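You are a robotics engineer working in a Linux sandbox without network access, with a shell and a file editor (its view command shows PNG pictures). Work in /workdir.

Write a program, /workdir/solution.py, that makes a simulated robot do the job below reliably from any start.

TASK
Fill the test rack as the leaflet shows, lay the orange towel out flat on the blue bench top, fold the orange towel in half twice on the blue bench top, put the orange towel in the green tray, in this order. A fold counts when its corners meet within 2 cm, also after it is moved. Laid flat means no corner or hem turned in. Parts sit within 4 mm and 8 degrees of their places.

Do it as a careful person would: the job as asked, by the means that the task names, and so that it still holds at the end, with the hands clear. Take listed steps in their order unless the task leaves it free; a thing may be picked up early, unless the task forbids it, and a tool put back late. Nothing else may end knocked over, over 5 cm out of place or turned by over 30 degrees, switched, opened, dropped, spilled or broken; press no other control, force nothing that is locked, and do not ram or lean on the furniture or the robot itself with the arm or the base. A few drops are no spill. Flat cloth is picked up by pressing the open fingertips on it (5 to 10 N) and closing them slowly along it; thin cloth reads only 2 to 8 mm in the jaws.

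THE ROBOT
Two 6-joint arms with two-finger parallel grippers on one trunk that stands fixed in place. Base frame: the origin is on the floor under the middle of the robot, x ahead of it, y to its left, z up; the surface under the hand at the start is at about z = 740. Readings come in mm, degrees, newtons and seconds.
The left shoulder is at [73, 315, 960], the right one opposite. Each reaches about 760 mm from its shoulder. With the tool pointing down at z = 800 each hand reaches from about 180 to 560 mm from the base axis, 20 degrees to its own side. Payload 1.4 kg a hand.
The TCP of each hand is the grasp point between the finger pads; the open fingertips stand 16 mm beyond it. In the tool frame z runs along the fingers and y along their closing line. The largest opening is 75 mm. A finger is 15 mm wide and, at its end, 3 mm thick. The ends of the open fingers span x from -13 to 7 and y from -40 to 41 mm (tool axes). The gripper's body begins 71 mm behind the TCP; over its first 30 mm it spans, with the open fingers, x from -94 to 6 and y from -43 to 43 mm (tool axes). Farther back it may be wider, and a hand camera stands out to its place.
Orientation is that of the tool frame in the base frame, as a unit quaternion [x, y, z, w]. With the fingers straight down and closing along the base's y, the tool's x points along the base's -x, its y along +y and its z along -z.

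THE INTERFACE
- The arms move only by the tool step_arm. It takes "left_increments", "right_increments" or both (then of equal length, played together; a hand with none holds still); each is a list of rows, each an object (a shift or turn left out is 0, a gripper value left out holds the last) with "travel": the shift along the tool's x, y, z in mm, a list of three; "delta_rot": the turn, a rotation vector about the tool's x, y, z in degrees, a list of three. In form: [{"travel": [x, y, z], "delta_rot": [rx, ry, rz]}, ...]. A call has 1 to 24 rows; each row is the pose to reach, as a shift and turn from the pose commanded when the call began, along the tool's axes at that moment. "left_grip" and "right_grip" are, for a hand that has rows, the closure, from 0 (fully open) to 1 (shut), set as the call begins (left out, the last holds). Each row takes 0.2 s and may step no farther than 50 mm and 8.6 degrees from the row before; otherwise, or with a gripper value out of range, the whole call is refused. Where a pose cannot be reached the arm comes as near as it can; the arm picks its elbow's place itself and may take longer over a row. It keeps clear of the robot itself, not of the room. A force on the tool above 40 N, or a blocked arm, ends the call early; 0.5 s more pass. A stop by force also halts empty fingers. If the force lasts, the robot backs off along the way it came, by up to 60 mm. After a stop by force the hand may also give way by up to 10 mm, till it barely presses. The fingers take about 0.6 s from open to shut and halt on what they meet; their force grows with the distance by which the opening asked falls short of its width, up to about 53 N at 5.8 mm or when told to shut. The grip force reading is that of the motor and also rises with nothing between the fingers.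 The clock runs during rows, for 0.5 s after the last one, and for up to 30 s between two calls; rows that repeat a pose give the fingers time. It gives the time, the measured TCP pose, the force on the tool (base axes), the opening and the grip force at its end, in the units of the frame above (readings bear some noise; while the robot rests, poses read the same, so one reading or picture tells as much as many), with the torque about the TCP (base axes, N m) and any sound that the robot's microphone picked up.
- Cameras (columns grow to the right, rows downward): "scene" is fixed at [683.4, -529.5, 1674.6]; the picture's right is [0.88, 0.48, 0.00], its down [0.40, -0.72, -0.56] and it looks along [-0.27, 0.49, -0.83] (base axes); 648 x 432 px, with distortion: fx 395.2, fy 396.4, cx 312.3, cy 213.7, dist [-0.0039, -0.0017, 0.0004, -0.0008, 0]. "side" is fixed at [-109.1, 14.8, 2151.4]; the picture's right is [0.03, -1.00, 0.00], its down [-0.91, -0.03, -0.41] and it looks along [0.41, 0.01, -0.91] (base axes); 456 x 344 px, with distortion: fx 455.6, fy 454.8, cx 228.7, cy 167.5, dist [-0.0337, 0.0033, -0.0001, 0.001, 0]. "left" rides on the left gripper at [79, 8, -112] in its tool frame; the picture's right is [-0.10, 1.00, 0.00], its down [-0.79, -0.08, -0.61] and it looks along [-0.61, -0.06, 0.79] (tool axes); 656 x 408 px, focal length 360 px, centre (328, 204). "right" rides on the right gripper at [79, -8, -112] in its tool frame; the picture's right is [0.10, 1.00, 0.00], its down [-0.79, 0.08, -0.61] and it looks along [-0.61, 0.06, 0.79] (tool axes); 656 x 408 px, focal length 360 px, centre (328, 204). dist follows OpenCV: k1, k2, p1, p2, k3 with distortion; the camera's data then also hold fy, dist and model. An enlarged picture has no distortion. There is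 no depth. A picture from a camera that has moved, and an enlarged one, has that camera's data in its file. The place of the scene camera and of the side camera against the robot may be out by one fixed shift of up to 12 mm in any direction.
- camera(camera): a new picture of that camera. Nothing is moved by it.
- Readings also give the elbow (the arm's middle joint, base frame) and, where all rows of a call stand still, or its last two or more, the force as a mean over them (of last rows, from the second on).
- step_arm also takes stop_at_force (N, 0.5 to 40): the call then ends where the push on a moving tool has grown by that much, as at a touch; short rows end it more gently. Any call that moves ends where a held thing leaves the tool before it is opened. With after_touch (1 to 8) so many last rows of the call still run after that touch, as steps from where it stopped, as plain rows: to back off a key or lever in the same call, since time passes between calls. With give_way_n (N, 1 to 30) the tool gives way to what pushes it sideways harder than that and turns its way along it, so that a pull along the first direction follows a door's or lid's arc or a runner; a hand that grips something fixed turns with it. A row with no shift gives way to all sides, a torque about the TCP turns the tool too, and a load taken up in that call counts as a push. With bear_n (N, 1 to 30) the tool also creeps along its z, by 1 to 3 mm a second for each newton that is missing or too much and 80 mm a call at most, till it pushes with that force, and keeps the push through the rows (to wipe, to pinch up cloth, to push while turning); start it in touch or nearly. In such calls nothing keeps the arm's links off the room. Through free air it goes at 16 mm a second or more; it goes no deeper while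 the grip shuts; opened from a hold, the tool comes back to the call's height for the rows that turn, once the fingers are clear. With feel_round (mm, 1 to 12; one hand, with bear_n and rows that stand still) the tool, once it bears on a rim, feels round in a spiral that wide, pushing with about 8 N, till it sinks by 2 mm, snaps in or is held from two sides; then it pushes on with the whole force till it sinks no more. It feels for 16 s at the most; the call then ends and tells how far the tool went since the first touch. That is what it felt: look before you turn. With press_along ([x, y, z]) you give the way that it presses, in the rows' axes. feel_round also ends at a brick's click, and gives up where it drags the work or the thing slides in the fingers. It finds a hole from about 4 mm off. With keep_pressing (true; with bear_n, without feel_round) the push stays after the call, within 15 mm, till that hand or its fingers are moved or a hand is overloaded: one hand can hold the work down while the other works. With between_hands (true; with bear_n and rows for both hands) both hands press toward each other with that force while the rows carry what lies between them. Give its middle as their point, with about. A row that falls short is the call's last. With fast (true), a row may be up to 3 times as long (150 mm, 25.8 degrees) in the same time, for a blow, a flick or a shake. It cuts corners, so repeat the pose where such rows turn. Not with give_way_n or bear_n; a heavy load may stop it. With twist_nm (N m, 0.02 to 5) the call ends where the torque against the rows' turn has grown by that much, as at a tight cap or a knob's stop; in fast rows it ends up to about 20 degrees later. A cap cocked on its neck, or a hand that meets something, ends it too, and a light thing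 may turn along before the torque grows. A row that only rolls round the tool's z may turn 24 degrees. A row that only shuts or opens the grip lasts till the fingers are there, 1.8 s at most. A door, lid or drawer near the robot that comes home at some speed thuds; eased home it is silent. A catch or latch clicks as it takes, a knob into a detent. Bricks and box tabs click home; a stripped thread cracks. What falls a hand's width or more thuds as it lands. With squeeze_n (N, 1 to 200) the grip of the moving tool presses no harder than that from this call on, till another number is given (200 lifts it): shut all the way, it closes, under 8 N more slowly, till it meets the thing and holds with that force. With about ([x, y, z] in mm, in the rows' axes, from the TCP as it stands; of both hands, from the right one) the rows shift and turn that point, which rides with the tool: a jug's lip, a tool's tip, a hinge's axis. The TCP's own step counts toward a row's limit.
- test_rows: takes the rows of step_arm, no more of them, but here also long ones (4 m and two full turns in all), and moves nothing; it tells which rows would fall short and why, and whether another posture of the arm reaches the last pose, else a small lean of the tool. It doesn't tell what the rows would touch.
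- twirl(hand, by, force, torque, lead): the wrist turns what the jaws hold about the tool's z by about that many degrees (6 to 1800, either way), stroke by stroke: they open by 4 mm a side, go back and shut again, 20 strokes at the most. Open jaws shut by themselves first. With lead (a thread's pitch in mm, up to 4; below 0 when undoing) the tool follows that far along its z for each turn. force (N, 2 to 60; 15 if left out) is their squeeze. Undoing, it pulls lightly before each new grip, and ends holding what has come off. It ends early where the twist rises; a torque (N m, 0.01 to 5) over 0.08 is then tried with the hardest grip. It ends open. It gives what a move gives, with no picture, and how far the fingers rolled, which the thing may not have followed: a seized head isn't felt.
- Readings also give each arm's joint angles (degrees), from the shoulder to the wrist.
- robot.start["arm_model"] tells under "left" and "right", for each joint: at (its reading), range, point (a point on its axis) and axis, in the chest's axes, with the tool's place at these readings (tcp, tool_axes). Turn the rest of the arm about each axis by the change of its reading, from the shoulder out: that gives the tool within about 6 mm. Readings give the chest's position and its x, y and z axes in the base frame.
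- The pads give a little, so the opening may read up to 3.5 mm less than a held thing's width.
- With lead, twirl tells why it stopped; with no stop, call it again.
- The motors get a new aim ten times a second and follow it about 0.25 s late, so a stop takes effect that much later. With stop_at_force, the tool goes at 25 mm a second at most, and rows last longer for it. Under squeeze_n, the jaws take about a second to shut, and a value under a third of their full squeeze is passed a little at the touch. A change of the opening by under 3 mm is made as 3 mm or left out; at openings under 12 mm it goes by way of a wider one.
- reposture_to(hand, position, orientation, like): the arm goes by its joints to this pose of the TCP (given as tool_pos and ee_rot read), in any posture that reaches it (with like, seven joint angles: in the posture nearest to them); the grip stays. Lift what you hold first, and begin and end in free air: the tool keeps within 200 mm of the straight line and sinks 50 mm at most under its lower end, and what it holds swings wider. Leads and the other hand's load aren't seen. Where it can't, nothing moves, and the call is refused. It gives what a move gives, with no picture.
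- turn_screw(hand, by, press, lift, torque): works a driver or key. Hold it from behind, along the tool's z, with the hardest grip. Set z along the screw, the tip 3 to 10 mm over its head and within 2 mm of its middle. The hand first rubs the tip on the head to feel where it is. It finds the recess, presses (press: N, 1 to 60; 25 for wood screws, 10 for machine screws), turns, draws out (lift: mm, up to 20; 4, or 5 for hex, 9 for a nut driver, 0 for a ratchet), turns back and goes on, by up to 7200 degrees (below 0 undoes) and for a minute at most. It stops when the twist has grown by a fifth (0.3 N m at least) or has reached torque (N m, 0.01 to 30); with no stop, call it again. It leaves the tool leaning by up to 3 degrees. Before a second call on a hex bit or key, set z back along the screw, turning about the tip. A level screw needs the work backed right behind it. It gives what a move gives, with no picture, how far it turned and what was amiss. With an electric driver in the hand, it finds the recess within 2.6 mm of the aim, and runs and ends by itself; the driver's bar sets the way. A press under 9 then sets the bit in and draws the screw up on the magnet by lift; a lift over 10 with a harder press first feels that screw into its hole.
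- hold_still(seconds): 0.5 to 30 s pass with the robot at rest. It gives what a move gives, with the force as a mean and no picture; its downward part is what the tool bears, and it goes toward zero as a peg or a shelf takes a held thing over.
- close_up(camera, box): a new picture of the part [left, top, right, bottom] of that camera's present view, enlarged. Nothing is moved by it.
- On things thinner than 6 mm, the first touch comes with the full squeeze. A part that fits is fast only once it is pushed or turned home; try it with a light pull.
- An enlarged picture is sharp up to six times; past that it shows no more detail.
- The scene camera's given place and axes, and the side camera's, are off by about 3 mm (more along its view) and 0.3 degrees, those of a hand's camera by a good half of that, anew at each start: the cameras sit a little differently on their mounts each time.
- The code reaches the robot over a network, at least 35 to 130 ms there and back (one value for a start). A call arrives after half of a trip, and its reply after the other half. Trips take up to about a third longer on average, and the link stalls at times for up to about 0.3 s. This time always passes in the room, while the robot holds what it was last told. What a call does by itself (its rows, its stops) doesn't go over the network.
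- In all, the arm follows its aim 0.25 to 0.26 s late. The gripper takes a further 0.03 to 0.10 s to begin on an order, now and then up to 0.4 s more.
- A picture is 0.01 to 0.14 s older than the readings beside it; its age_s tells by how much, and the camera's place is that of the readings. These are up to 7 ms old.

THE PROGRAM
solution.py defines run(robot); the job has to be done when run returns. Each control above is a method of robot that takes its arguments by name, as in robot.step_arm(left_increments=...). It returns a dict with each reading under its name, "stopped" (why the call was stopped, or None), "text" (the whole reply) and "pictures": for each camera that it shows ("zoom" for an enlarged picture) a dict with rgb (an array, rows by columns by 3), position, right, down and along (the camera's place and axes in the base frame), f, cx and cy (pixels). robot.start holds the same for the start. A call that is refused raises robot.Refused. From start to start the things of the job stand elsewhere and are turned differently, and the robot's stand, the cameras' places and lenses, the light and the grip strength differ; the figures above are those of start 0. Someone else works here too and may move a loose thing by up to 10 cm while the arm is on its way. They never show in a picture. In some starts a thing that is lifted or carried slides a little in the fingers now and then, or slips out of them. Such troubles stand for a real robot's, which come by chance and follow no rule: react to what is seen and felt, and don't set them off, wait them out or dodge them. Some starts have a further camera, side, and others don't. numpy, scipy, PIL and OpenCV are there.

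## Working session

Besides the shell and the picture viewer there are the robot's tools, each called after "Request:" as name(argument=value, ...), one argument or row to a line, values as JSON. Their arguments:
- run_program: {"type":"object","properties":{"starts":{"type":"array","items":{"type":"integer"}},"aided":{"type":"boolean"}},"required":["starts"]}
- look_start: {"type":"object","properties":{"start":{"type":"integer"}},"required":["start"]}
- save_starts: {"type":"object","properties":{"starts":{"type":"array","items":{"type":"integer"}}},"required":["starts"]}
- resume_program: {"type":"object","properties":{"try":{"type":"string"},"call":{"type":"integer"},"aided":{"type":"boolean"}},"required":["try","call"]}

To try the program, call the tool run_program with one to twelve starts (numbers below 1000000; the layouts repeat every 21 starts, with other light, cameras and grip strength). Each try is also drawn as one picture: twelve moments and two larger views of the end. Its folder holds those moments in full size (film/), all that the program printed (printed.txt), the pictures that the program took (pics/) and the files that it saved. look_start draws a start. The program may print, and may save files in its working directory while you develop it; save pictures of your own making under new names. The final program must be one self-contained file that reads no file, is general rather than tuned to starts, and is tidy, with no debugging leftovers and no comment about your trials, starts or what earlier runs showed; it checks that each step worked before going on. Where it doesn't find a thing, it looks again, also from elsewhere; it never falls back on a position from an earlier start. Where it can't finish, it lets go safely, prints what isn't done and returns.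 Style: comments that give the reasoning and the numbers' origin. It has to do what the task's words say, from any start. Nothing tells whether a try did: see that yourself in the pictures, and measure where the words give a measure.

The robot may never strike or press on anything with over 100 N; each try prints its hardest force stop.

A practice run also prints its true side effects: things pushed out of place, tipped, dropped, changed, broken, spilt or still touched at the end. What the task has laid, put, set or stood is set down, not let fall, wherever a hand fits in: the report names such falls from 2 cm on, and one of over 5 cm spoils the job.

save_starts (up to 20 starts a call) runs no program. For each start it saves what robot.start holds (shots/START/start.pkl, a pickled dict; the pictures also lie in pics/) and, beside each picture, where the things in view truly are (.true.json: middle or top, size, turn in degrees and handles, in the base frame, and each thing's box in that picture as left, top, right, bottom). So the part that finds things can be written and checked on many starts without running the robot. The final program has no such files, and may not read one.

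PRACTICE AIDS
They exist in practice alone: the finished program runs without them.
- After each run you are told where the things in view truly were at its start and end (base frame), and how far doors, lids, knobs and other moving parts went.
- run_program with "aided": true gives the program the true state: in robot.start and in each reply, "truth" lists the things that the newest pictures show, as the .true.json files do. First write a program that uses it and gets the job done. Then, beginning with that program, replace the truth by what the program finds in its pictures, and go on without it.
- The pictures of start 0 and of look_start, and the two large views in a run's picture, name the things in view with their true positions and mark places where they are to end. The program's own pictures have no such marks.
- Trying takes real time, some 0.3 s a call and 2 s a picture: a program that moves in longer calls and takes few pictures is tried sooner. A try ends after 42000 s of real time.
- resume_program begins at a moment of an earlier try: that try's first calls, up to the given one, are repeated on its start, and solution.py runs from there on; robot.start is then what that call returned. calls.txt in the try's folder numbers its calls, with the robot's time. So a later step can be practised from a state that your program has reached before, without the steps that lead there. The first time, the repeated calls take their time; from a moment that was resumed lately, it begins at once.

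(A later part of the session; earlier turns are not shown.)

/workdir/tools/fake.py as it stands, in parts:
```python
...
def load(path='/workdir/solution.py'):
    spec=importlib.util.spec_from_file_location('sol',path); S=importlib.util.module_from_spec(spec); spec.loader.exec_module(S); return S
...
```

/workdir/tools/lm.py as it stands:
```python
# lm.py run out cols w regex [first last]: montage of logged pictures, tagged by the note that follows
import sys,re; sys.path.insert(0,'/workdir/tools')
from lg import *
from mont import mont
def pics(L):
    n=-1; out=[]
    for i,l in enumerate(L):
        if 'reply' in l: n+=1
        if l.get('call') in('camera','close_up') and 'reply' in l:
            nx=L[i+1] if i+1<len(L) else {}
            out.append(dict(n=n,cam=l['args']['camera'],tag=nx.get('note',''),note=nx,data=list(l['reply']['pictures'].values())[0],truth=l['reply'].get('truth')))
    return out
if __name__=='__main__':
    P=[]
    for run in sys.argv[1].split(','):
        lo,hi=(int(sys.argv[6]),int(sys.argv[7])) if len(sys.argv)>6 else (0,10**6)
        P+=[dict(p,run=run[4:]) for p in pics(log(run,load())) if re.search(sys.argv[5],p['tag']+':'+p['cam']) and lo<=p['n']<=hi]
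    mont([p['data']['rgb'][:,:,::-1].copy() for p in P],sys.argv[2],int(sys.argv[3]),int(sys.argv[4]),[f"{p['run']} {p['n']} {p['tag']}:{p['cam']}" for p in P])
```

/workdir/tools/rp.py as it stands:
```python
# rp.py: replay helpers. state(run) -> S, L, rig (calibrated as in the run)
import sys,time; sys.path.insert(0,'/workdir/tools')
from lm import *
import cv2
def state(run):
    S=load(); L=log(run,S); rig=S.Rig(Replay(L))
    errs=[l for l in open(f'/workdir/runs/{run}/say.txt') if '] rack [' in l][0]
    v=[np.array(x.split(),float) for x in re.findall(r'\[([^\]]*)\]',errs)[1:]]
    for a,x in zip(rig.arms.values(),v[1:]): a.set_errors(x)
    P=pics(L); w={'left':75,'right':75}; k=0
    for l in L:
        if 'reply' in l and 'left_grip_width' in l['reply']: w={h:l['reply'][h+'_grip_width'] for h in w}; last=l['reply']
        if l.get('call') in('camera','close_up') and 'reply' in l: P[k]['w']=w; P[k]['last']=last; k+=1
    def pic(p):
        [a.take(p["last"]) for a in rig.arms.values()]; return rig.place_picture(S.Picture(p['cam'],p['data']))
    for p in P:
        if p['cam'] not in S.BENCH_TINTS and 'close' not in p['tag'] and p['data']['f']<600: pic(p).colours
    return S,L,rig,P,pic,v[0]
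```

```bash
cd /workdir; cat exp/t3.py; cat tools/c10.py; cat tools/fake.py | head -120; cat runs/016_start97/say.txt | cut -c1-220 | tail -70
```

```text
import os, random
R = random.Random(os.urandom(4))
def RELEASE(bench, middle, gap, yaw, way, length):
    kind = R.choice(['press', 18, 40]); say('RELEASE', kind, 'gap', round(gap))
    ends = abreast(middle, gap + 4, 15 if kind == 'press' else kind, yaw); draw_out(bench, ends, way, length)
    if kind == 'press':
        carry(bench, {h: shifted(p, -(10 + give(h, p, 4)) * UP) for h, p in ends.items()}, step=10, free=False)
    let_go(bench, list(SIDE), 60)
def corners(): return np.array(tw()['own_corners'])
def true_flat():
    c = corners(); d = norm(c - np.roll(c, -1, 0)); return d, (d > [375, 258, 375, 258]).all() and c[:, 2].max() < 755
def look_all(bench, tag, z=BENCH_Z + 2.5):
    o = see_towel(bench, list(SIDE), z); r, sides = o.rectangle()
    for h in SIDE: bench.park(h)
    snap(tag); c = corners()
    gaps = [round(norm(o.border - p[:2]).min()) for p in placed(r, flat(sides / 2 * [(-1, -1), (-1, 1), (1, 1), (1, -1)], 0))]
    say('RECT', tag, r[0][:2], round(heading(r[1][:, 0])), sides, 'area', round(len(o.cells) * 4 / TOWEL.prod(), 3), 'fill', round(len(o.cells) * 4 / sides.prod(), 3), 'gaps', gaps, 'lines', o.lines.sum(), 'sure', round(o.sure.mean(), 2),
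        'true', np.int32([norm(c[a] - c[b]) for a, b in ((0, 1), (2, 3), (1, 2), (3, 0), (0, 2), (1, 3))]), tw()['lies_open'])
    return o, r, sides
def take(bench, spots, opening, tag):
    "spots: hand -> (spot, yaw)"
    todo = dict(spots)
    for go in range(3):
        poses = {h: plan_touch(bench, h, s, y, opening) for h, (s, y) in todo.items()}
        if any(p is None for p in poses.values()): raise Trouble('no pose')
        for h, p in poses.items(): bench.travel(h, shifted(p, 60 * UP), opening)
        got = pinch(bench, poses, opening)
        say('take', tag, 'open', opening, [(h, bench.rig.arms[h].width, h in got, round(heading(np.cross(p[1][:, 1], UP)))) for h, p in poses.items()])
        todo = {h: v for h, v in todo.items() if h not in got}; opening = min(opening + 12, 75)
        if not todo: return snap('took')
    raise Trouble('no catch')
def arc(bench, starts, ends, top):
    mid = {h: shifted(blend(starts[h], ends[h], 0.5), top * UP) for h in starts}
    late = {h: shifted(blend(starts[h], ends[h], 0.9), 0.25 * top * UP) for h in starts}
    carry(bench, mid, late, ends, step=20, free=False); snap('laid')
def fold1(bench, r, sides, kind):
    u, v = r[1].T[:2]; yaw = heading(u); op = 56; say('FOLD1', kind, op)
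    if kind == 'mid':
        take(bench, {h: (flat(r[0] + s * (sides[1] / 2 - 22) * v, BENCH_Z + 5), yaw - 90 * s) for h, s in SIDE.items()}, op, 'f1')
        way = -X; middle = DEV['place'] - 50 * X; L = 138 - op / 2; gap = sides[1] - 44
        hang(bench, abreast(middle, gap + 8, 15, 90), way, L + 5); draw_out(bench, abreast(middle, gap + 8, 15, 90), way, L + 25)
    else:
        d = sides[0] / 2 - 18
        take(bench, {h: (flat(r[0] + s * (sides[1] / 2 - 30) * v + d * u, BENCH_Z + 5), yaw - 90 * s) for h, s in SIDE.items()}, op, 'f1')
        st = {h: bench.rig.arms[h].goal for h in SIDE}; e = -sides[0] / 2 + op / 2 + (18 + op / 2) - 4
        ends = {h: held_at(r[0] + s * (sides[1] / 2 - 27) * v + e * u, 22, yaw - 90 * s) for h, s in SIDE.items()}
        arc(bench, st, ends, 0.75 * (d - e) / 2)
    let_go(bench, list(SIDE))
def fold2(bench, r, sides, kind, open_side):
    u, v = r[1].T[:2]; yaw = heading(u); op = R.choice([56, 72]); off = R.choice([0, 25]); say('FOLD2', kind, op, off)
    if kind == 'mid':
        h = 'right'; take(bench, {h: (flat(r[0] + off * open_side * u, BENCH_Z + 10), yaw)}, op, 'f2')
        ends = {h: held_at(DEV['place'] - 60 * Y, 25, 0)}; L = 200 - op / 2
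        hang(bench, ends, -Y, L + 10); draw_out(bench, ends, -Y, L + 25)
    else:
        h = 'left'; d = sides[1] / 2 - op / 2 + 8
        take(bench, {h: (flat(r[0] + d * v + off * open_side * u, BENCH_Z + 10), yaw)}, op, 'f2')
        e = -sides[1] / 2 + op / 2 + (op - 8) - 6
        arc(bench, {h: bench.rig.arms[h].goal}, {h: held_at(r[0] + e * v + off * open_side * u, 32, yaw)}, 0.75 * (d - e) / 2)
    let_go(bench, [h])
def transfer(bench, r, sides, open_x, open_y):
    u, v = r[1].T[:2]; yaw = heading(u); kind = R.choice(['spine', 'ends', 'corners', 'side']); op = R.choice([56, 72]); h = 'right'
    tray = flat(bench.tray.mean(0)); say('TRANSFER', kind, op)
    local, closing, way = {'spine': ([0, -open_y * (sides[1] / 2 - 25)], 0, -open_y * Y), 'ends': ([0, open_y * (sides[1] / 2 - 28)], 0, open_y * Y),
        'corners': ([open_x * (sides[0] / 2 - op / 2 - 10), open_y * (sides[1] / 2 - 28)], 90, open_y * Y), 'side': ([open_x * (sides[0] / 2 - 25), 0], 90, open_x * X)}[kind]
    local = flat(local, 0); take(bench, {h: (flat(placed(r, local), BENCH_Z + 18), yaw + closing)}, op, 'tr')
    L = abs(way[:2]) @ sides - 25; ends = {h: held_at(tray + local, 45, closing)}
    DEV['mid'] = tray + [0, 100, 60]
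    g = bench.rig.arms[h].goal; carry(bench, {h: shifted(g, (L + 90) * UP - 0.5 * L * way)}, free=False)
    hi = at_height(ends[h][0] - (L - 5) * way, BENCH_Z + L + 110); carry(bench, {h: (hi, ends[h][1])}, free=False); snap('hang')
    carry(bench, {h: (at_height(hi, BENCH_Z + L + 25), ends[h][1])}, ends, step=20, free=False); snap('laid')
    let_go(bench, [h]); bench.park(h); snap('tray'); c = corners(); say('INTRAY', np.int32([norm(c[a] - c[b]) for a, b in ((0, 1), (2, 3), (1, 2), (3, 0), (0, 2), (1, 3))]))
def late(): return time.time() - DEV['t0'] > DEV['limit']
def spread(bench, place):
    o = see_towel(bench, list(SIDE)); way = 0 * X; laid = 0
    for go in range(7):
        try:
            hem = open_hem(o, way) if laid < 3 else None
            if hem:
                pair, way = hem; say('REFINE', way); laid += 1
                for h in SIDE: pinch_corner(bench, h, o, pair[h], 180 * (way[0] > 0))
            else:
                say('OPEN'); laid = 0; open_up(bench, place, o); way = -X
            lay_flat(bench, place, way)
        except Exception as t:
            say('TROUBLE', t if isinstance(t, Trouble) else traceback.format_exc()[-600:]); put_down(bench, place)
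        o, r, sides = look_all(bench, 'flat')
        if true_flat()[1] and laid: keep('flat'); return r, sides
        if late(): return
def towel(bench):
    place = work_place(bench); DEV['place'] = place; say('place', place)
    while not late():
        DEV['mid'] = place + 60 * UP
        got = spread(bench, place)
        if not got: return
        try:
            k1 = R.choice(['mid', 'mid', 'mid', 'hem']); fold1(bench, *got, k1); o, r, sides = look_all(bench, 'fold1', BENCH_Z + 5); keep('fold1')
            if sides[0] > 190 or sides[0] < 110: continue
            ox = 1 if k1 == 'mid' else -1
            k2 = R.choice(['mid', 'end']); fold2(bench, r, sides, k2, ox); o, r, sides = look_all(bench, 'fold2', BENCH_Z + 10); keep('fold2')
            if sides[1] > 250 or sides[1] < 170 or sides[0] > 185: continue
            return transfer(bench, r, sides, ox, 1 if k2 == 'mid' else -1)
        except Exception as t:
            say('TROUBLE', t if isinstance(t, Trouble) else traceback.format_exc()[-600:]); put_down(bench, place)
def main(robot):
    bench = Bench(Rig(robot)); DEV.update(rig=bench.rig, t0=time.time(), bench=bench, limit=5400)
    bench.get_ready(); say("rack", bench.rack[0], *[arm.errors for arm in bench.rig.arms.values()])
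    try: fill_rack(bench); print('rack ok')
    except Trouble as t: say('RACKFAIL', t); print('RACKFAIL', t); free_hands(bench)
    keep('racked'); towel(bench)
from rp import *
# kinematic dry run of exp/t4 with synthetic outlines
from fake import Fake
import traceback,os
os.makedirs('/tmp/fake',exist_ok=True)
for s in map(int,sys.argv[1:]):
    os.chdir('/workdir'); S,L,rig,P,pic,r=state(f'009_start{s}'); b=S.Bench(rig); b.rack=(r,S.rot_z(0))
    n=int(re.findall(r'\[(\d+) \d+s\] items',open(f'runs/009_start{s}/say.txt').read())[0]); os.chdir('/tmp/fake')
    for p in P:
        if p['n']<=n and p['data']['f']<600: b.note_furniture(pic(p))
    b.place_leaflet(); place=S.work_place(b); print('==',s,place,b.tray.mean(0))
    b.racked={hole:S.Item(kind,(S.flat(hole,-22),np.eye(3))) for kind,hole in S.STEPS}
    S.note=lambda *a,**k:None
    o0=S.Outline(b).add(pic([p for p in P if p['cam']=='scene'][0]))
    f=Fake(s,S); rig.robot=f; S.ncalls=lambda:0; S.tw=lambda:dict(own_corners=np.zeros((4,3)),lies_open=0)
    flats=[0]
    def tf(): flats[0]+=1; return flats[0]>=3 and flats[0]%2==1
    S.true_flat=tf; S.keep=lambda *a:None
    for h in S.SIDE: rig.jump(h,S.PARKED[h])
    S.holds_cloth=lambda a:True; cur=[o0.border]; real=S.Outline.add
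    class Pic:
        def project(s,p): return np.stack(np.meshgrid(np.arange(p.shape[1]),np.arange(p.shape[0])),-1).astype(float)
        def sees(s,p): return np.ones(p.shape[:2],bool)
    def add(self,_,in_the_open=False):
        m=cv2.fillPoly(np.zeros(S.PLAN.shape[:2],np.float32),[np.int32((np.array(cur[0])[:,:2]-S.PLAN[0,0])[:,::-1]/2)],1); p=Pic(); p.colours=dict(orange=m,bench=1-m,green=0*m); p.smooth=np.ones(m.shape+(3,),np.float32); return real(self,p)
    S.Outline.add=add; rig.look=lambda *a:Pic()
    def show(tag): print('  ',tag,[(np.int32(S.fingertips_of(a.goal)).tolist(),round(np.degrees(np.arccos(min(1,-a.goal[1][2,2]))))) for a in rig.arms.values()],round(S.arms_apart({h:a.goal for h,a in rig.arms.items()})),[round(b.room(h,a.goal,0)) for h,a in rig.arms.items()],round(f.t))
    def rect(c,a,d): return c[:2]+np.array([(-1,-1),(1,-1),(1,1),(-1,1)])*[a/2,d/2]
    stage=[0]; mode=['']; opens=[0]; done=[0]
    def say(*a):
        w=a[0].split()[0]
        if w in('FOLD1','FOLD2','MOVE','OPEN','REFINE'): mode[0]=w; mode[1:]=a[1:]; stage[0]=0; opens[0]+=w=='OPEN'
        if w in('FOLD1','FOLD2','MOVE','OPEN','REFINE','TROUBLE','tips'): print(*a)
        if w=='TROUBLE': raise SystemExit
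    S.say=say
    def snap(tag):
        if tag in('hang','laid','took'): show(tag)
        l,rr=[S.fingertips_of(a.goal)[:2] for a in rig.arms.values()]
        if tag=='laid':
            stage[0]+=1
            if mode[0]=='OPEN': k,m=(l,[1,1]) if mode[1]=='left' else (rr,[1,-1])
            if mode[0]=='OPEN' and stage[0]==1: cur[0]=k+m*np.array([(0,20),(70,-280),(0,-350),(-70,-280)])
            elif mode[0]=='OPEN' and stage[0]==2: cur[0]=k+m*np.array([(0,20),(0,-450),(-210,-290),(0,-10)])
            elif mode[0]=='OPEN' and opens[0]==1: cur[0]=rect(place,200,300)
            elif mode[0] in('OPEN','REFINE'): cur[0]=rect(place,275,395)
            elif mode[0]=='FOLD1': cur[0]=rect(np.array([l[0]-55,place[1]]),140,395)
            elif mode[0]=='FOLD2': cur[0]=rect(l+[0,85],140,200)
            elif mode[0]=='MOVE': cur[0]=rect(rr+[0,85],140,200); done[0]+=1
            else: done[0]+=1
    S.snap=snap; S.DEV.update(bench=b,t0=time.time(),limit=1e9); S.late=lambda:done[0]>=2
    try: S.towel(b)
    except (Exception,SystemExit): print(traceback.format_exc()[-700:])
    print(f.t)
# smoke test: fake.py START  (kinematic robot, stale pictures)
import sys,os,importlib.util,numpy as np
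sys.path.insert(0,'/workdir/tools')
import u
from scipy.spatial.transform import Rotation as Ro
def load(path='/workdir/solution.py'):
    spec=importlib.util.spec_from_file_location('sol',path); S=importlib.util.module_from_spec(spec); spec.loader.exec_module(S); return S
class Fake:
    class Refused(Exception): pass
    def __init__(s,i,S):
        s.S=S; s.start=u.start(i); s.start['truth']=u.truth(i); s.t=0; s.n=0
        s.p={h:(np.array(s.start[h+'_tool_pos']),Ro.from_quat(s.start[h+'_ee_rot']).as_matrix()) for h in ('left','right')}
        s.m={h:S.compose(S.inverse(s.p[h]),S.Picture(h,s.start['pictures'][h]).read_pose) for h in s.p}; s.w={h:75. for h in s.p}
    def rep(s):
        r=dict(time=s.t,stopped=None,text='',pictures={})
        for h,(p,R) in s.p.items(): r.update({h+'_tool_pos':p.tolist(),h+'_ee_rot':Ro.from_matrix(R).as_quat().tolist(),h+'_grip_width':s.w[h],h+'_ft_force':[0,0,0],h+'_gripper_force':0})
        return r
    def reposture_to(s,hand,position,orientation,like=None):
        s.p[hand]=(np.array(position),Ro.from_quat(orientation).as_matrix()); s.t+=1.5; return s.rep()
    def step_arm(s,**k):
        for h in s.p:
            rows=k.get(h+'_increments')
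            if not rows: continue
            assert 1<=len(rows)<=24; p0,R0=s.p[h]; a,b=np.zeros(3),np.eye(3)
            for r in rows:
                t,R=np.array(r['travel']),Ro.from_rotvec(r['delta_rot'],degrees=True).as_matrix()
                assert np.linalg.norm(t-a)<=50 and np.degrees(Ro.from_matrix(R@b.T).magnitude())<=8.6; a,b=t,R
            s.p[h]=(p0+R0@a,R0@b); n=len(rows)
            if h+'_grip' in k: assert 0<=k[h+'_grip']<=1; s.w[h]=75*(1-k[h+'_grip'])
        s.t+=.2*n+.6; return s.rep()
    def pic(s,c):
        d=dict(s.start['pictures'][c])
        if c in s.p:
            p,R=s.S.compose(s.p[c],s.m[c]); d.update(position=p,right=R[:,0],down=R[:,1],along=R[:,2])
        return d
    def camera(s,camera): return dict(pictures={camera:s.pic(camera)},text='')
    def close_up(s,camera,box): return dict(pictures={'zoom':s.pic(camera)},text='')
    def hold_still(s,seconds): s.t+=seconds; return s.rep()
if __name__=='__main__':
    S=load(); os.makedirs('/tmp/fake',exist_ok=True); os.chdir('/tmp/fake')
    if os.path.exists('say.txt'): os.remove('say.txt')
    f=Fake(int(sys.argv[1]),S); S.run(f); print('time',f.t,'calls',S.ncalls())
[113 249s]   tighten 402 395
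[114 251s]   tighten 426 413
[115 253s]   tighten 450 428
[116 253s] snap hang [[254, 335, 784], [231, 25, 1003], [242, 220, 841], [219, 517, 947]] 0.18 w [3.2, 3.2] wall 1102
[118 258s] snap laid [[308, 342, 743], [479, 24, 773], [384, 203, 743], [499, 524, 752]] 0.54 w [3.2, 3.2] wall 1197
[126 268s] tips [([564, 88], 385, 0.8), ([506, 528], 59, 1.0), ([308, 368], 227, 0.94), ([354, 232], 284, 1.0)]
[129 276s]   press [('right', 28.0, 27, array([-4.7, -7.1,  8.1]))]
[130 280s]   closed [('right', 4.0, 59.0)]
[131 282s] pinch right corner 2 4 inset 34 open 56 in 5 yaw 35 lean 32 w 4.0 True
[132 285s]   tighten 280 276
[133 287s]   tighten 304 286
[133 287s] lay 286
[134 287s] snap hang [[607, 405, 764], [648, 44, 810], [549, 71, 984], [552, 416, 975]] 0.14 w [3.2, 4.0] wall 1630
[137 295s] snap laid [[530, 429, 745], [507, 31, 743], [262, 65, 775], [255, 410, 743]] 0.87 w [3.2, 4.0] wall 1725
[152 324s] snap flat [[530, 429, 745], [508, 31, 743], [231, 59, 743], [260, 437, 743]] 0.99 w [75.2, 74.8] wall 1821
[152 324s] RECT flat [382.3 239.7] -3 [287.  400.6] area 1.007 true [398 278 379 270] 0.99
[152 324s] CHECKPOINT flat
[152 324s] FOLD1 15
[155 333s] hem left [257.5 436.5] [528.5 428.5] spot [382.4 412. ] true [[530, 429, 745], [508, 31, 743], [231, 59, 743], [260, 437, 743]]
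[158 342s] hem right [228.7  66. ] [504.   38.7] spot [358.4  73.9] true [[530, 429, 745], [508, 31, 743], [231, 59, 743], [260, 437, 743]]
[159 345s]   press [('left', 5.0, 8, array([-0.8,  0.5,  7.8])), ('right', 14.1, 16, array([-1.1, -2.4,  7.2]))]
[160 347s]   press [('left', 7.6, 8, array([-3.9, -0.7, 10.8])), ('right', 16.0, 16, array([0.6, 0.5, 8.5]))]
[161 351s]   closed [('left', 3.6, 59.0), ('right', 4.4, 53.5)]
[165 353s] snap took [[520, 429, 745], [489, 32, 743], [255, 52, 743], [294, 445, 743]] 0.9 w [3.6, 4.0] wall 2010
[167 357s] snap hang [[257, 442, 749], [265, 45, 743], [232, 42, 773], [224, 437, 781]] 0.2 w [3.6, 4.0] wall 2097
[169 361s] snap laid [[298, 445, 743], [360, 59, 743], [311, 49, 752], [327, 441, 749]] 0.47 w [3.6, 4.0] wall 2176
[181 388s] snap fold1 [[297, 445, 743], [360, 59, 743], [309, 49, 754], [326, 441, 749]] 0.48 w [74.8, 55.6] wall 2283
[181 388s] RECT fold1 [361. 242.] 0 [155. 409.] area 0.498 true [391  53 392  29] 0.48 pairs [[-29, 4], [51, 10], [-63, 386], [17, 392]]
[181 388s] CHECKPOINT fold1
[192 411s] OPEN left
[196 423s]   press [('left', 5.1, 6, array([-1.1, -1. ,  8.6]))]
[197 427s]   closed [('left', 2.0, 58.8)]
[198 429s] pinch left corner 0 2 inset 34 open 56 in -51 yaw -51 lean 0 w 2.0 True
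[200 435s] TROUBLE the left hand does not hold the towel
[215 463s] snap flat [[335, 32, 750], [390, -3, 743], [348, 98, 752], [310, 72, 788]] 0.19 w [74.8, 74.4] wall 2519
[215 463s] RECT flat [386.8  33.3] -65 [152.6 208.8] area 0.205 true [ 65 109  58  60] 0.19
[215 463s] OPEN left
[215 463s] TROUBLE the left hand can't get at the towel's corner
[227 480s] snap flat [[335, 32, 750], [390, -3, 743], [348, 98, 752], [310, 72, 788]] 0.19 w [74.8, 74.4] wall 2553
[227 480s] RECT flat [382.   29.9] -61 [164.4 220. ] area 0.211 true [ 65 109  58  60] 0.19
[227 480s] OPEN right
[227 480s] TROUBLE the right hand can't get at the towel's corner
[241 502s] snap flat [[335, 32, 750], [390, -3, 743], [348, 98, 752], [310, 72, 788]] 0.19 w [74.8, 74.4] wall 2600
[241 502s] RECT flat [387.   33.3] -67 [151.3 209.8] area 0.207 true [ 65 109  58  60] 0.19
[241 502s] OPEN right
[241 502s] TROUBLE the right hand can't get at the towel's corner
[253 519s] snap flat [[335, 32, 750], [390, -3, 743], [348, 98, 752], [310, 72, 788]] 0.19 w [74.8, 74.4] wall 2636
[253 519s] RECT flat [381.4  29.4] -61 [164.  221.6] area 0.214 true [ 65 109  58  60] 0.19
[253 519s] OPEN left
[256 527s]   press [('left', 17.4, 9, array([-1.1,  0.1, 10.7]))]
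[257 528s]   press [('left', 15.0, 9, array([-2.2,  2. ,  5.2]))]
[258 532s]   closed [('left', 8.8, 41.3)]
[259 533s] pinch left corner 3 9 inset 34 open 56 in -28 yaw -28 lean 0 w 7.2 True
[261 538s] snap hang [[363, -7, 1092], [333, 6, 978], [381, 63, 1102], [352, 52, 1210]] 0.14 w [6.8, 74.4] wall 2831
[264 547s] snap laid [[348, 327, 775], [368, 225, 758], [305, 383, 802], [360, 384, 928]] 0.18 w [6.8, 74.4] wall 2943
[272 565s]   press [('right', 30.7, 28, array([-0.8, -3.7,  7.4]))]
[273 568s]   closed [('right', 4.8, 58.7)]
[274 570s] pinch right corner 1 15 inset 34 open 56 in 102 yaw 102 lean 40 w 4.8 True
[275 574s]   tighten 149 148
[276 576s]   tighten 173 173
[277 578s]   tighten 197 195
[278 579s]   tighten 221 219
[279 581s]   tighten 245 237
[280 583s]   tighten 269 249
[281 583s] snap hang [[176, 392, 861], [241, 101, 983], [241, 276, 903], [243, 404, 1007]] 0.19 w [6.4, 4.8] wall 3395
[283 588s] snap laid [[375, 389, 790], [495, 97, 761], [443, 271, 748], [499, 395, 784]] 0.34 w [6.8, 4.8] wall 3488
[291 600s] tips [([552, 196], 189, 0.54), ([510, 96], 285, 0.46), ([382, 362], 130, 1.0), ([566, 284], 112, 1.0)]
[291 600s] TROUBLE no long hem of the towel lies open
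[304 626s] snap flat [[344, 386, 743], [523, 96, 759], [433, 264, 748], [502, 422, 770]] 0.42 w [74.4, 75.2] wall 3772
[304 626s] RECT flat [446.6 269.4] -9 [239.7 311.7] area 0.435 true [341 190 173 164] 0.42
```

```bash
cd /workdir; cat tools/rp.py tools/d7.py tools/e2.py; grep -h "RECT flat" runs/015*/say.txt | cut -c1-200 | awk '{print}' | head -70
```

```text
# rp.py: replay helpers. state(run) -> S, L, rig (calibrated as in the run)
import sys,time; sys.path.insert(0,'/workdir/tools')
from lm import *
import cv2
def state(run):
    S=load(); L=log(run,S); rig=S.Rig(Replay(L))
    errs=[l for l in open(f'/workdir/runs/{run}/say.txt') if '] rack [' in l][0]
    v=[np.array(x.split(),float) for x in re.findall(r'\[([^\]]*)\]',errs)[1:]]
    for a,x in zip(rig.arms.values(),v[1:]): a.set_errors(x)
    P=pics(L); w={'left':75,'right':75}; k=0
    for l in L:
        if 'reply' in l and 'left_grip_width' in l['reply']: w={h:l['reply'][h+'_grip_width'] for h in w}; last=l['reply']
        if l.get('call') in('camera','close_up') and 'reply' in l: P[k]['w']=w; P[k]['last']=last; k+=1
    def pic(p):
        [a.take(p["last"]) for a in rig.arms.values()]; return rig.place_picture(S.Picture(p['cam'],p['data']))
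    for p in P:
        if p['cam'] not in S.BENCH_TINTS and 'close' not in p['tag'] and p['data']['f']<600: pic(p).colours
    return S,L,rig,P,pic,v[0]
# d7.py run starts tagregex: top views (from the last hand pictures before each snap), true corners marked
import sys; sys.path.insert(0,'/workdir/tools')
from rp import *
ims=[];lab=[]
def top(S,q,c,h=260,v=260,k=1.5,cs=None):
    G=S.grid((c[0]-h,c[0]+h),(c[1]-v,c[1]+v),k)[::-1,::-1]
    im=S.sample(q.rgb,q.project(S.flat(G,745)))[:,:,::-1].copy()
    for i,p in enumerate(cs if cs is not None else []):
        xy=(int((c[1]+v-p[1])/k),int((c[0]+h-p[0])/k)); cv2.circle(im,xy,2,(255,0,255),-1); cv2.putText(im,str(i),xy,0,.4,(255,255,255))
    return im
for s in sys.argv[2].split(','):
    run=sys.argv[1]+'_start'+s; S,L,rig,P,pic,_=state(run); T=open(f'runs/{run}/say.txt').read()
    for b in P:
        if not re.search(sys.argv[3],b['tag']): continue
        t=[t for t in b['truth'] if t['name']=='orange towel']
        if not t or t[0]['lies_open']<float(sys.argv[4]) or t[0]['lies_open']>float(sys.argv[5]): continue
        cs=np.array(t[0]['own_corners']); c=cs.mean(0)
        cand=[p for p in P if b['n']-16<p['n']<b['n'] and p['tag']=='outline']
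        def score(p):
            q=pic(p); return q.sees(cs).sum()+(p['cam'] in('left','right'))*.5+.01*S.sample(q.colours['orange'],q.project(c+np.random.RandomState(0).uniform(-1,1,(90,3))*[130,190,0])).sum()*3
        a=max(cand,key=score); ims.append(top(S,pic(a),c,180,240,1.5,cs)); lab.append(f'{s} {b["n"]} {t[0]["lies_open"]}')
mont(ims,'v/p.png',6,320,lab)
# e2.py run starts tagregex lo cols w [hi]: crops round the towel with the true corners
import sys; sys.path.insert(0,'/workdir/tools')
from rp import *
ims=[];lab=[]
for s in sys.argv[2].split(','):
    s,*r=s.split(':'); lo,hi=(list(map(int,r))+[10**6])[:2] if r else (0,10**6)
    run=sys.argv[1]+'_start'+s; S,L,rig,P,pic,_=state(run)
    for p in P:
        if not(lo<=p['n']<=hi and re.search(sys.argv[3],p['tag']+':'+p['cam'])): continue
        t=[t for t in p['truth'] or [] if t['name']=='orange towel']; q=pic(p)
        m=S.largest_patch(q.colours['orange']>0); ys,xs=np.nonzero(m)
        if not len(ys): continue
        c=np.array([xs.min()+xs.max(),ys.min()+ys.max()])/2; h=max(np.ptp(xs),np.ptp(ys))*.6+8; k=200/h
        im=cv2.warpAffine(q.rgb[:,:,::-1],np.array([[k,0,200-k*c[0]],[0,k,200-k*c[1]]]),(400,400),flags=cv2.INTER_CUBIC)
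        for i,x in enumerate(q.project(np.array(t[0]['own_corners'])) if t else []):
            xy=tuple(np.int32((x-c)*k+200).tolist()); cv2.circle(im,xy,2,(255,0,255),-1); cv2.putText(im,str(i),xy,0,.5,(255,255,255))
        ims.append(im); lab.append(f"{s} {p['n']} {p['tag']}")
mont(ims,'v/p.png',int(sys.argv[4]),int(sys.argv[5]),lab)
[331 613s] RECT flat [414.4  52.6] 2 [280.1 393.7] area 0.912 fill 0.899 gaps [19, 9, 18, 12] lines 64 sure 1.0 true [377 365 269 272 448 469] 0.9
[383 718s] RECT flat [466.   59.1] -2 [213.4 413.5] area 0.561 fill 0.69 gaps [116, 79, 38, 4] lines 1559 sure 1.0 true [274 374 255 138 420 161] 0.56
[415 789s] RECT flat [420.  39.] 0 [273. 379.] area 0.845 fill 0.887 gaps [12, 12, 14, 65] lines 770 sure 1.0 true [316 371 181 265 458 339] 0.84
[446 850s] RECT flat [414.  24.] 0 [273. 389.] area 0.884 fill 0.904 gaps [23, 13, 11, 45] lines 388 sure 1.0 true [326 367 207 261 451 378] 0.87
[485 936s] RECT flat [344.8 175.6] 7 [165.9 370. ] area 0.381 fill 0.674 gaps [94, 50, 33, 9] lines 1334 sure 0.99 true [350  49 204 141 161 243] 0.37
[538 1040s] RECT flat [500.7  70.8] 21 [197.2 334.1] area 0.454 fill 0.749 gaps [47, 44, 27, 66] lines 2474 sure 1.0 true [227 260  66 102 244 269] 0.45
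[587 1142s] RECT flat [505.3  89.3] 13 [192.6 399.7] area 0.493 fill 0.695 gaps [75, 40, 38, 23] lines 1405 sure 1.0 true [371 324  64 107 387 325] 0.49
[337 688s] RECT flat [515.5  30.3] -2 [277.7 365.7] area 0.809 fill 0.866 gaps [20, 23, 33, 20] lines 461 sure 1.0 true [368 294 261 211 410 398] 0.81
[394 808s] RECT flat [454.1  23.6] 1 [180.1 367.9] area 0.378 fill 0.62 gaps [39, 15, 117, 9] lines 1301 sure 1.0 true [109 281 138 237 215 294] 0.38
[425 876s] RECT flat [561.6   1.5] 20 [212.4 396.1] area 0.546 fill 0.705 gaps [69, 21, 15, 95] lines 1357 sure 1.0 true [328 300 144 169 222 337] 0.54
[492 1020s] RECT flat [507.3  31.5] -2 [277.8 399.7] area 0.915 fill 0.895 gaps [9, 21, 31, 10] lines 444 sure 1.0 true [374 395 269 250 466 461] 0.91
[525 1100s] RECT flat [483.  37.] 0 [279. 387.] area 0.853 fill 0.858 gaps [25, 46, 16, 5] lines 1069 sure 0.98 true [387 380 248 218 446 451] 0.86
[337 693s] RECT flat [391.6 197.6] 0 [286.2 402.9] area 0.953 fill 0.898 gaps [25, 15, 11, 18] lines 17 sure 1.0 true [397 358 270 275 460 470] 0.95
[367 756s] RECT flat [384.5 176.9] -2 [283.3 398.8] area 0.914 fill 0.879 gaps [25, 22, 16, 44] lines 524 sure 1.0 true [358 394 227 263 463 432] 0.91
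[397 822s] RECT flat [389.5 180.4] 0 [258.  407.1] area 0.876 fill 0.906 gaps [12, 10, 26, 11] lines 1 sure 0.99 true [394 384 235 198 430 459] 0.85
[430 892s] RECT flat [398.9 204. ] 1 [235.2 405.2] area 0.766 fill 0.873 gaps [7, 48, 12, 8] lines 484 sure 1.0 true [391 391 180 137 437 406] 0.75
[485 1012s] RECT flat [454.6 220. ] -5 [225.8 426.1] area 0.549 fill 0.62 gaps [117, 88, 63, 3] lines 1855 sure 1.0 true [269 364 257 104 416 172] 0.54
[510 1065s] RECT flat [453.5 220.3] -5 [225.2 427.4] area 0.532 fill 0.601 gaps [122, 89, 60, 2] lines 1638 sure 1.0 true [265 370 261  97 416 178] 0.54
[535 1120s] RECT flat [453.2 229. ] -9 [224.1 425.5] area 0.512 fill 0.583 gaps [125, 83, 70, 2] lines 1954 sure 1.0 true [243 384 258  54 404 201] 0.51
[312 606s] RECT flat [441. 100.] 0 [255. 389.] area 0.812 fill 0.889 gaps [28, 19, 19, 3] lines 820 sure 0.99 true [391 362 264 214 435 454] 0.82
[340 667s] RECT flat [442.6  93.9] -2 [278.5 398.1] area 0.916 fill 0.897 gaps [13, 36, 22, 8] lines 392 sure 1.0 true [385 394 272 235 467 461] 0.92
[371 735s] RECT flat [455.7  84.3] -1 [278.8 396.9] area 0.942 fill 0.925 gaps [23, 15, 18, 17] lines 80 sure 1.0 true [397 374 260 262 460 470] 0.95
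[399 796s] RECT flat [432.   88.8] -2 [280.5 399.1] area 0.929 fill 0.901 gaps [24, 17, 10, 28] lines 219 sure 0.99 true [376 395 243 262 468 453] 0.93
[457 916s] RECT flat [441.5  83.2] -2 [284.7 397.5] area 0.961 fill 0.923 gaps [10, 6, 15, 16] lines 118 sure 1.0 true [398 381 265 272 469 477] 0.97
[485 978s] RECT flat [430.   88.4] -2 [282.5 398.5] area 0.937 fill 0.905 gaps [32, 17, 9, 19] lines 74 sure 1.0 true [379 394 241 264 459 464] 0.93
[517 1050s] RECT flat [443.3  82.6] -2 [264.3 402.3] area 0.889 fill 0.908 gaps [30, 13, 6, 13] lines 1532 sure 0.99 true [391 372 248 260 456 460] 0.89
[337 669s] RECT flat [337.8  13.7] 9 [176.  431.4] area 0.425 fill 0.608 gaps [79, 56, 73, 31] lines 1395 sure 1.0 true [202 355 149 268 210 439] 0.43
[368 733s] RECT flat [488.2   8.8] 18 [272.3 418.9] area 0.639 fill 0.609 gaps [55, 33, 5, 135] lines 1119 sure 0.99 true [388 378 165 269 229 468] 0.63
[425 847s] RECT flat [414.7  38.5] -3 [280.1 397.5] area 0.915 fill 0.893 gaps [5, 34, 27, 13] lines 358 sure 1.0 true [372 397 267 260 464 468] 0.92
[460 928s] RECT flat [401.5  42.1] -2 [285.  395.2] area 0.943 fill 0.91 gaps [24, 19, 13, 10] lines 216 sure 0.95 true [397 375 262 265 471 464] 0.94
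[326 614s] RECT flat [459.7 162.2] 9 [178.8 331.7] area 0.342 fill 0.626 gaps [100, 8, 93, 16] lines 2027 sure 1.0 true [200 229 200 175  84 369] 0.34
[374 714s] RECT flat [597.4  82.8] 10 [133.8 377.6] area 0.282 fill 0.607 gaps [14, 4, 90, 56] lines 1299 sure 0.99 true [146 308  70 220  99 363] 0.31
[437 848s] RECT flat [458.5  27.3] -3 [277.  350.5] area 0.749 fill 0.838 gaps [14, 7, 58, 9] lines 2346 sure 1.0 true [222 336 261 255 297 437] 0.75
[488 950s] RECT flat [538.9  80.9] 2 [176.5 402.2] area 0.446 fill 0.682 gaps [61, 89, 36, 28] lines 1747 sure 1.0 true [190 354  50 214 148 401] 0.45
[555 1094s] RECT flat [460.7  49.6] -1 [288.7 393. ] area 0.954 fill 0.913 gaps [29, 3, 16, 21] lines 185 sure 1.0 true [394 375 265 269 461 475] 0.96
[340 636s] RECT flat [455.9  97.6] -3 [269.6 397.6] area 0.854 fill 0.866 gaps [23, 51, 16, 11] lines 612 sure 1.0 true [397 360 257 199 447 433] 0.86
[375 710s] RECT flat [449.9  84.3] -2 [285.3 397.7] area 0.957 fill 0.917 gaps [25, 19, 9, 14] lines 23 sure 1.0 true [379 387 262 265 464 465] 0.95
[349 693s] RECT flat [397.5  99. ] -2 [283.4 378.6] area 0.884 fill 0.894 gaps [10, 23, 26, 8] lines 144 sure 1.0 true [378 368 274 205 440 444] 0.88
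[385 773s] RECT flat [418.7 213.1] 13 [178.6 344.4] area 0.358 fill 0.632 gaps [81, 58, 60, 22] lines 1666 sure 1.0 true [215 246 168 162  88 312] 0.35
[446 900s] RECT flat [328.7  35.1] 31 [197.5 424.2] area 0.383 fill 0.496 gaps [112, 155, 12, 19] lines 647 sure 1.0 true [264 324 249 250  77 435] 0.38
[496 1001s] RECT flat [463.8 147.7] -2 [249.  467.1] area 0.618 fill 0.577 gaps [151, 124, 20, 15] lines 930 sure 1.0 true [387 358 229 272 169 472] 0.61
[924 1830s] RECT flat [478.  114.7] 21 [260.1 373.9] area 0.546 fill 0.61 gaps [97, 61, 12, 102] lines 892 sure 0.94 true [367 314 265 260 118 415] 0.53
[981 1945s] RECT flat [362.2  16.8] -2 [160.4 383.6] area 0.377 fill 0.666 gaps [34, 5, 106, 20] lines 1130 sure 1.0 true [350 207  55 261 364 235] 0.4
[294 593s] RECT flat [387.9 347.1] 14 [169.5 370.5] area 0.377 fill 0.651 gaps [80, 79, 41, 51] lines 2329 sure 1.0 true [230 160 202 132  43 361] 0.36
[338 686s] RECT flat [286.2 397.6] 5 [172.3 379. ] area 0.428 fill 0.711 gaps [76, 26, 60, 24] lines 1842 sure 1.0 true [376  66 176 177 207 212] 0.42
[374 760s] RECT flat [346.6 345.2] -36 [172.7 302.7] area 0.352 fill 0.731 gaps [87, 34, 29, 6] lines 2514 sure 1.0 true [296  66 214 145  98 157] 0.35
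[405 831s] RECT flat [374.9 388.8] -65 [199.8 257.9] area 0.339 fill 0.715 gaps [84, 51, 42, 8] lines 2569 sure 1.0 true [222 151 229 135  35 134] 0.33
[430 880s] RECT flat [443.8 384.5] -9 [204.  235.1] area 0.294 fill 0.665 gaps [14, 43, 2, 75] lines 1863 sure 1.0 true [144 177 147 178  24 268] 0.29
[455 929s] RECT flat [435.1 392.8] 12 [168.4 201.4] area 0.254 fill 0.812 gaps [11, 12, 33, 38] lines 1400 sure 1.0 true [184  82 171  76  20 178] 0.25
[480 976s] RECT flat [440.9 400.9] 20 [162.3 226.6] area 0.254 fill 0.75 gaps [8, 22, 40, 61] lines 1886 sure 1.0 true [236  79 201  60  48 214] 0.25
[300 599s] RECT flat [456.7 199.9] 1 [239.4 457.4] area 0.596 fill 0.591 gaps [134, 120, 13, 5] lines 628 sure 1.0 true [389 361 254 271 158 462] 0.59
[361 726s] RECT flat [420.7 126.1] 0 [276.7 403.6] area 0.928 fill 0.903 gaps [28, 6, 22, 19] lines 248 sure 1.0 true [370 393 255 259 474 445] 0.91
[392 796s] RECT flat [409.2 140.6] -3 [286.9 393.7] area 0.97 fill 0.933 gaps [21, 17, 7, 9] lines 181 sure 1.0 true [393 384 263 269 472 469] 0.96
[342 669s] RECT flat [406.9  59.7] -3 [279.5 354.3] area 0.805 fill 0.883 gaps [3, 28, 19, 10] lines 215 sure 0.99 true [361 291 270 227 408 408] 0.84
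[393 776s] RECT flat [462.4  96.7] 3 [210.2 428.7] area 0.553 fill 0.666 gaps [120, 87, 25, 6] lines 980 sure 1.0 true [366 246 271 159 126 385] 0.54
[441 874s] RECT flat [465.7 111.2] 9 [195.6 410.5] area 0.516 fill 0.698 gaps [105, 82, 17, 5] lines 811 sure 0.98 true [372 235 265 114 146 397] 0.51
[488 973s] RECT flat [459.4  95.5] 13 [207.4 404.7] area 0.473 fill 0.613 gaps [92, 114, 14, 37] lines 1134 sure 1.0 true [184 351  22 262 162 363] 0.46
[516 1036s] RECT flat [357.9  49. ] -2 [127.9 366.1] area 0.314 fill 0.729 gaps [13, 29, 65, 25] lines 870 sure 1.0 true [230 368  21 179 244 358] 0.34
[572 1147s] RECT flat [467.9  88.6] 2 [236.2 404.3] area 0.564 fill 0.642 gaps [115, 93, 47, 22] lines 2021 sure 1.0 true [366 245 276  81 169 400] 0.56
```

```bash
cd /workdir; for d in runs/016*; do echo $d; grep -h "place\|OPEN\|REFINE\|RECT\|TROUBLE\|FOLD\|MOVE" $d/say.txt | grep -v "  hem" | cut -c1-170 | head -14; done; python3 -c "
import json;print([t for t in json.load(open('shots/0/pics/000_scene.true.json')) if 'towel' in str(t)])" 2>&1 | cut -c1-900
```

```text
runs/016_start100
[78 173s] place [395.  80. 740.]
[82 176s] OPEN left
[98 214s] TROUBLE a move was refused: it found no way there; nothing moved
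[115 246s] RECT flat [384.5 130. ] -10 [193.4 277.8] area 0.376 true [182 209  94 111] 0.37
[115 246s] OPEN left
[137 298s] TROUBLE a move ended early: out of reach
[155 325s] RECT flat [403.5 157.8] 6 [192.4 318.2] area 0.396 true [195  92  19 228] 0.39
[155 325s] OPEN right
[194 403s] TROUBLE no long hem of the towel lies open
[211 439s] RECT flat [447.6 107.3] -7 [220.  495.7] area 0.618 true [385 264 383 267] 0.6
[211 439s] OPEN right
[235 498s] TROUBLE a move ended early: out of reach
[254 537s] RECT flat [374.7 -53.7] -6 [186.7 317.5] area 0.406 true [254 166 264  83] 0.38
[254 537s] OPEN left
runs/016_start104
runs/016_start84
[74 155s] place [400.  30. 740.]
[78 159s] OPEN left
[133 273s] RECT flat [343.5  17.4] -4 [155.4 350. ] area 0.346 true [167  54 351 249] 0.33
[133 273s] OPEN right
[148 310s] TROUBLE the left hand can't get at the towel's corner
[163 342s] RECT flat [ 415.5 -100.5] -39 [163.6 212.7] area 0.226 true [ 43  56 215 189] 0.22
[163 342s] OPEN right
[187 399s] TROUBLE the left hand can't get at the towel's corner
[200 425s] RECT flat [ 418.  -107.6] -88 [140.8 171.4] area 0.177 true [ 89  57 125 127] 0.17
[200 425s] OPEN left
[216 463s] TROUBLE the towel's corner is not where it was
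[230 496s] RECT flat [421.4 146.2] -22 [165.6 177.9] area 0.203 true [ 50  64 144 115] 0.19
runs/016_start85
[74 146s] place [500.  40. 740.]
[78 150s] OPEN left
[142 282s] RECT flat [480.  50.] 0 [273. 401.] area 0.89 true [395 265 372 180] 0.9
[142 282s] REFINE [1. 0. 0.]
[174 351s] RECT flat [499.5  56.9] -2 [285.1 394.7] area 0.939 true [389 272 357 208] 0.95
[174 351s] REFINE [1. 0. 0.]
[221 466s] RECT flat [517.2  38.4] 3 [255.  395.5] area 0.816 true [382 160 370 228] 0.8
[221 466s] OPEN right
[296 617s] RECT flat [472.9  38. ] -1 [258.  398.3] area 0.904 true [397 258 377 240] 0.89
runs/016_start86
[77 166s] place [395. 180. 740.]
[81 169s] OPEN left
[139 282s] TROUBLE a move ended early: out of reach
[153 309s] OPEN left
[212 423s] RECT flat [342.3 168.3] -4 [169.4 368.3] area 0.378 true [180  58 358 252] 0.35
[212 423s] OPEN right
[227 458s] TROUBLE the left hand can't get at the towel's corner
[241 486s] RECT flat [407.8 -70.5] 35 [162.8 203.8] area 0.206 true [ 91  78 101 118] 0.19
[241 486s] OPEN right
[241 486s] TROUBLE the right hand can't get at the towel's corner
[253 504s] RECT flat [410.2 -73.9] 41 [163.3 210.7] area 0.208 true [ 91  78 101 118] 0.19
[253 504s] OPEN left
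[253 504s] TROUBLE the left hand can't get at the towel's corner
[265 522s] RECT flat [407.7 -69.4] 36 [164.2 201.9] area 0.206 true [ 91  78 101 118] 0.19
runs/016_start87
[73 157s] place [395.  95. 740.]
[77 161s] OPEN left
[99 210s] TROUBLE a move ended early: out of reach
[118 237s] RECT flat [398. 162.] 0 [185. 301.] area 0.313 true [123 183 172 185] 0.31
[118 237s] OPEN left
[141 291s] TROUBLE a move ended early: out of reach
[160 327s] RECT flat [346.3 105.7] 17 [173.5 323.5] area 0.357 true [208  24 219  33] 0.33
[160 327s] OPEN right
[182 380s] TROUBLE a move ended early: out of reach
[192 392s] TROUBLE a move ended early: out of reach
[204 409s] OPEN left
[267 536s] RECT flat [392.1  92.2] 2 [283.4 412.2] area 1.002 true [397 265 386 273] 0.99
[267 536s] FOLD1 25
[296 592s] RECT fold1 [361.  99.] 0 [163. 403.] area 0.55 true [397  22 394  24] 0.52 pairs [[-23, 4], [-22, 1], [9, 397], [10, 394]]
runs/016_start89
[76 152s] place [400.  35. 740.]
[82 159s] OPEN left
[100 199s] TROUBLE a move ended early: out of reach
[116 228s] RECT flat [369.8 108.1] -19 [168.4 277.7] area 0.324 true [245 180  63  74] 0.31
[116 228s] OPEN left
[138 278s] TROUBLE a move ended early: out of reach
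[154 308s] RECT flat [334. 107.] 0 [181. 223.] area 0.248 true [112  94 129  71] 0.25
[154 308s] OPEN right
[169 343s] TROUBLE the left hand can't get at the towel's corner
[183 368s] RECT flat [ 411.8 -128.3] 14 [155.7 271.2] area 0.25 true [143  43 157  82] 0.24
[183 368s] OPEN right
[183 368s] TROUBLE the right hand can't get at the towel's corner
[195 384s] RECT flat [ 411.8 -128.3] 14 [155.7 271.2] area 0.251 true [143  43 157  82] 0.24
[195 384s] OPEN left
runs/016_start90
[78 168s] place [460.  35. 740.]
[82 172s] OPEN left
[100 213s] TROUBLE a move ended early: out of reach
[115 245s] RECT flat [439.7 122.1] -8 [172.8 261.6] area 0.318 true [201 203  91  82] 0.31
[115 245s] OPEN left
[137 296s] TROUBLE a move ended early: out of reach
[153 322s] RECT flat [467.9 157.8] 30 [177.8 243.5] area 0.282 true [171  92 201  83] 0.28
[153 322s] OPEN right
[171 364s] TROUBLE a move ended early: out of reach
[194 405s] RECT flat [ 466.2 -142.3] -10 [159.8 267. ] area 0.305 true [189 138  50  32] 0.28
[194 405s] OPEN right
[210 448s] TROUBLE the left hand can't get at the towel's corner
[227 483s] RECT flat [ 473.8 -149.4] -27 [168.3 175.4] area 0.2 true [72 79 54 65] 0.18
[227 483s] OPEN left
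runs/016_start92
[78 166s] place [455.  90. 740.]
[82 169s] OPEN left
[120 248s] TROUBLE no long hem of the towel lies open
[137 282s] RECT flat [502.2 141.1] 2 [219.  430.9] area 0.574 true [364 247 275 187] 0.56
[137 282s] OPEN left
[157 327s] TROUBLE a move ended early: out of reach
[174 358s] RECT flat [463.9 188.8] 4 [186.  305.3] area 0.378 true [283 150 151  75] 0.34
[174 358s] OPEN right
[192 398s] TROUBLE a move ended early: out of reach
[210 431s] RECT flat [ 441.  -115.2] 9 [179.3 377.5] area 0.406 true [228 143 161  19] 0.34
[210 431s] OPEN right
[210 431s] TROUBLE the right hand can't get at the towel's corner
[226 454s] RECT flat [ 439.7 -115. ] 8 [178.9 376.3] area 0.406 true [228 143 161  19] 0.34
[226 454s] OPEN left
runs/016_start93
[81 163s] place [445.  85. 740.]
[85 167s] OPEN left
[147 290s] RECT flat [445.6 101.1] 2 [288.8 384.7] area 0.913 true [367 212 373 267] 0.89
[147 290s] REFINE [-1. -0. -0.]
[177 352s] RECT flat [437.6  80.4] -2 [284.8 397.1] area 0.967 true [388 232 387 272] 0.94
[177 352s] REFINE [-1. -0. -0.]
[208 417s] RECT flat [434.1  76.5] -2 [282.5 398.6] area 0.934 true [396 268 365 270] 0.92
[208 417s] REFINE [1. 0. 0.]
[238 482s] RECT flat [451.5  90. ] -2 [290.7 401.5] area 0.989 true [385 274 398 267] 0.98
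[238 482s] FOLD1 15
[266 536s] RECT fold1 [406.5  83.9] -2 [157.  406.7] area 0.537 true [394  24 396  25] 0.51 pairs [[-24, 3], [-23, 5], [5, 394], [6, 396]]
[271 551s] FOLD2 15 70
[291 590s] RECT fold2 [410.9  69.7] -5 [158.6 233.3] area 0.296 true [50 68 44 22] 0.28 pairs [[-13, 3], [60, 34], [-50, 3], [23, 34]]
runs/016_start96
[79 157s] place [450.  85. 740.]
[83 160s] OPEN left
[122 238s] TROUBLE no long hem of the towel lies open
[138 268s] RECT flat [491.2 134.5] 2 [219.9 459.5] area 0.571 true [362 217 305 250] 0.55
[138 268s] OPEN left
[205 400s] RECT flat [446.9  88.9] -1 [286.  398.2] area 0.988 true [384 272 397 264] 0.97
[205 400s] FOLD1 25
[234 455s] RECT fold1 [416.5  87.2] -2 [166.9 401.1] area 0.556 true [394  26 397  24] 0.53 pairs [[23, 0], [25, 3], [0, 394], [2, 397]]
[239 470s] FOLD2 15 70
[264 520s] RECT fold2 [415.   65.3] -1 [160.8 225. ] area 0.297 true [44 56 31 20] 0.29 pairs [[17, -2], [-8, -56], [-5, 43], [-30, -11]]
[269 529s] MOVE 15 56
[290 570s] RECT tray [ 572.6 -319.1] 1 [169.2 221.7] area 0.306 true [32 53 31 19] 0.28 pairs [[14, -2], [-9, -53], [-1, 30], [-24, -21]]
runs/016_start97
[80 180s] place [395. 225. 740.]
[84 183s] OPEN left
[152 324s] RECT flat [382.3 239.7] -3 [287.  400.6] area 1.007 true [398 278 379 270] 0.99
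[152 324s] FOLD1 15
[181 388s] RECT fold1 [361. 242.] 0 [155. 409.] area 0.498 true [391  53 392  29] 0.48 pairs [[-29, 4], [51, 10], [-63, 386], [17, 392]]
[192 411s] OPEN left
[200 435s] TROUBLE the left hand does not hold the towel
[215 463s] RECT flat [386.8  33.3] -65 [152.6 208.8] area 0.205 true [ 65 109  58  60] 0.19
[215 463s] OPEN left
[215 463s] TROUBLE the left hand can't get at the towel's corner
[227 480s] RECT flat [382.   29.9] -61 [164.4 220. ] area 0.211 true [ 65 109  58  60] 0.19
[227 480s] OPEN right
[227 480s] TROUBLE the right hand can't get at the towel's corner
[241 502s] RECT flat [387.   33.3] -67 [151.3 209.8] area 0.207 true [ 65 109  58  60] 0.19
[]
```

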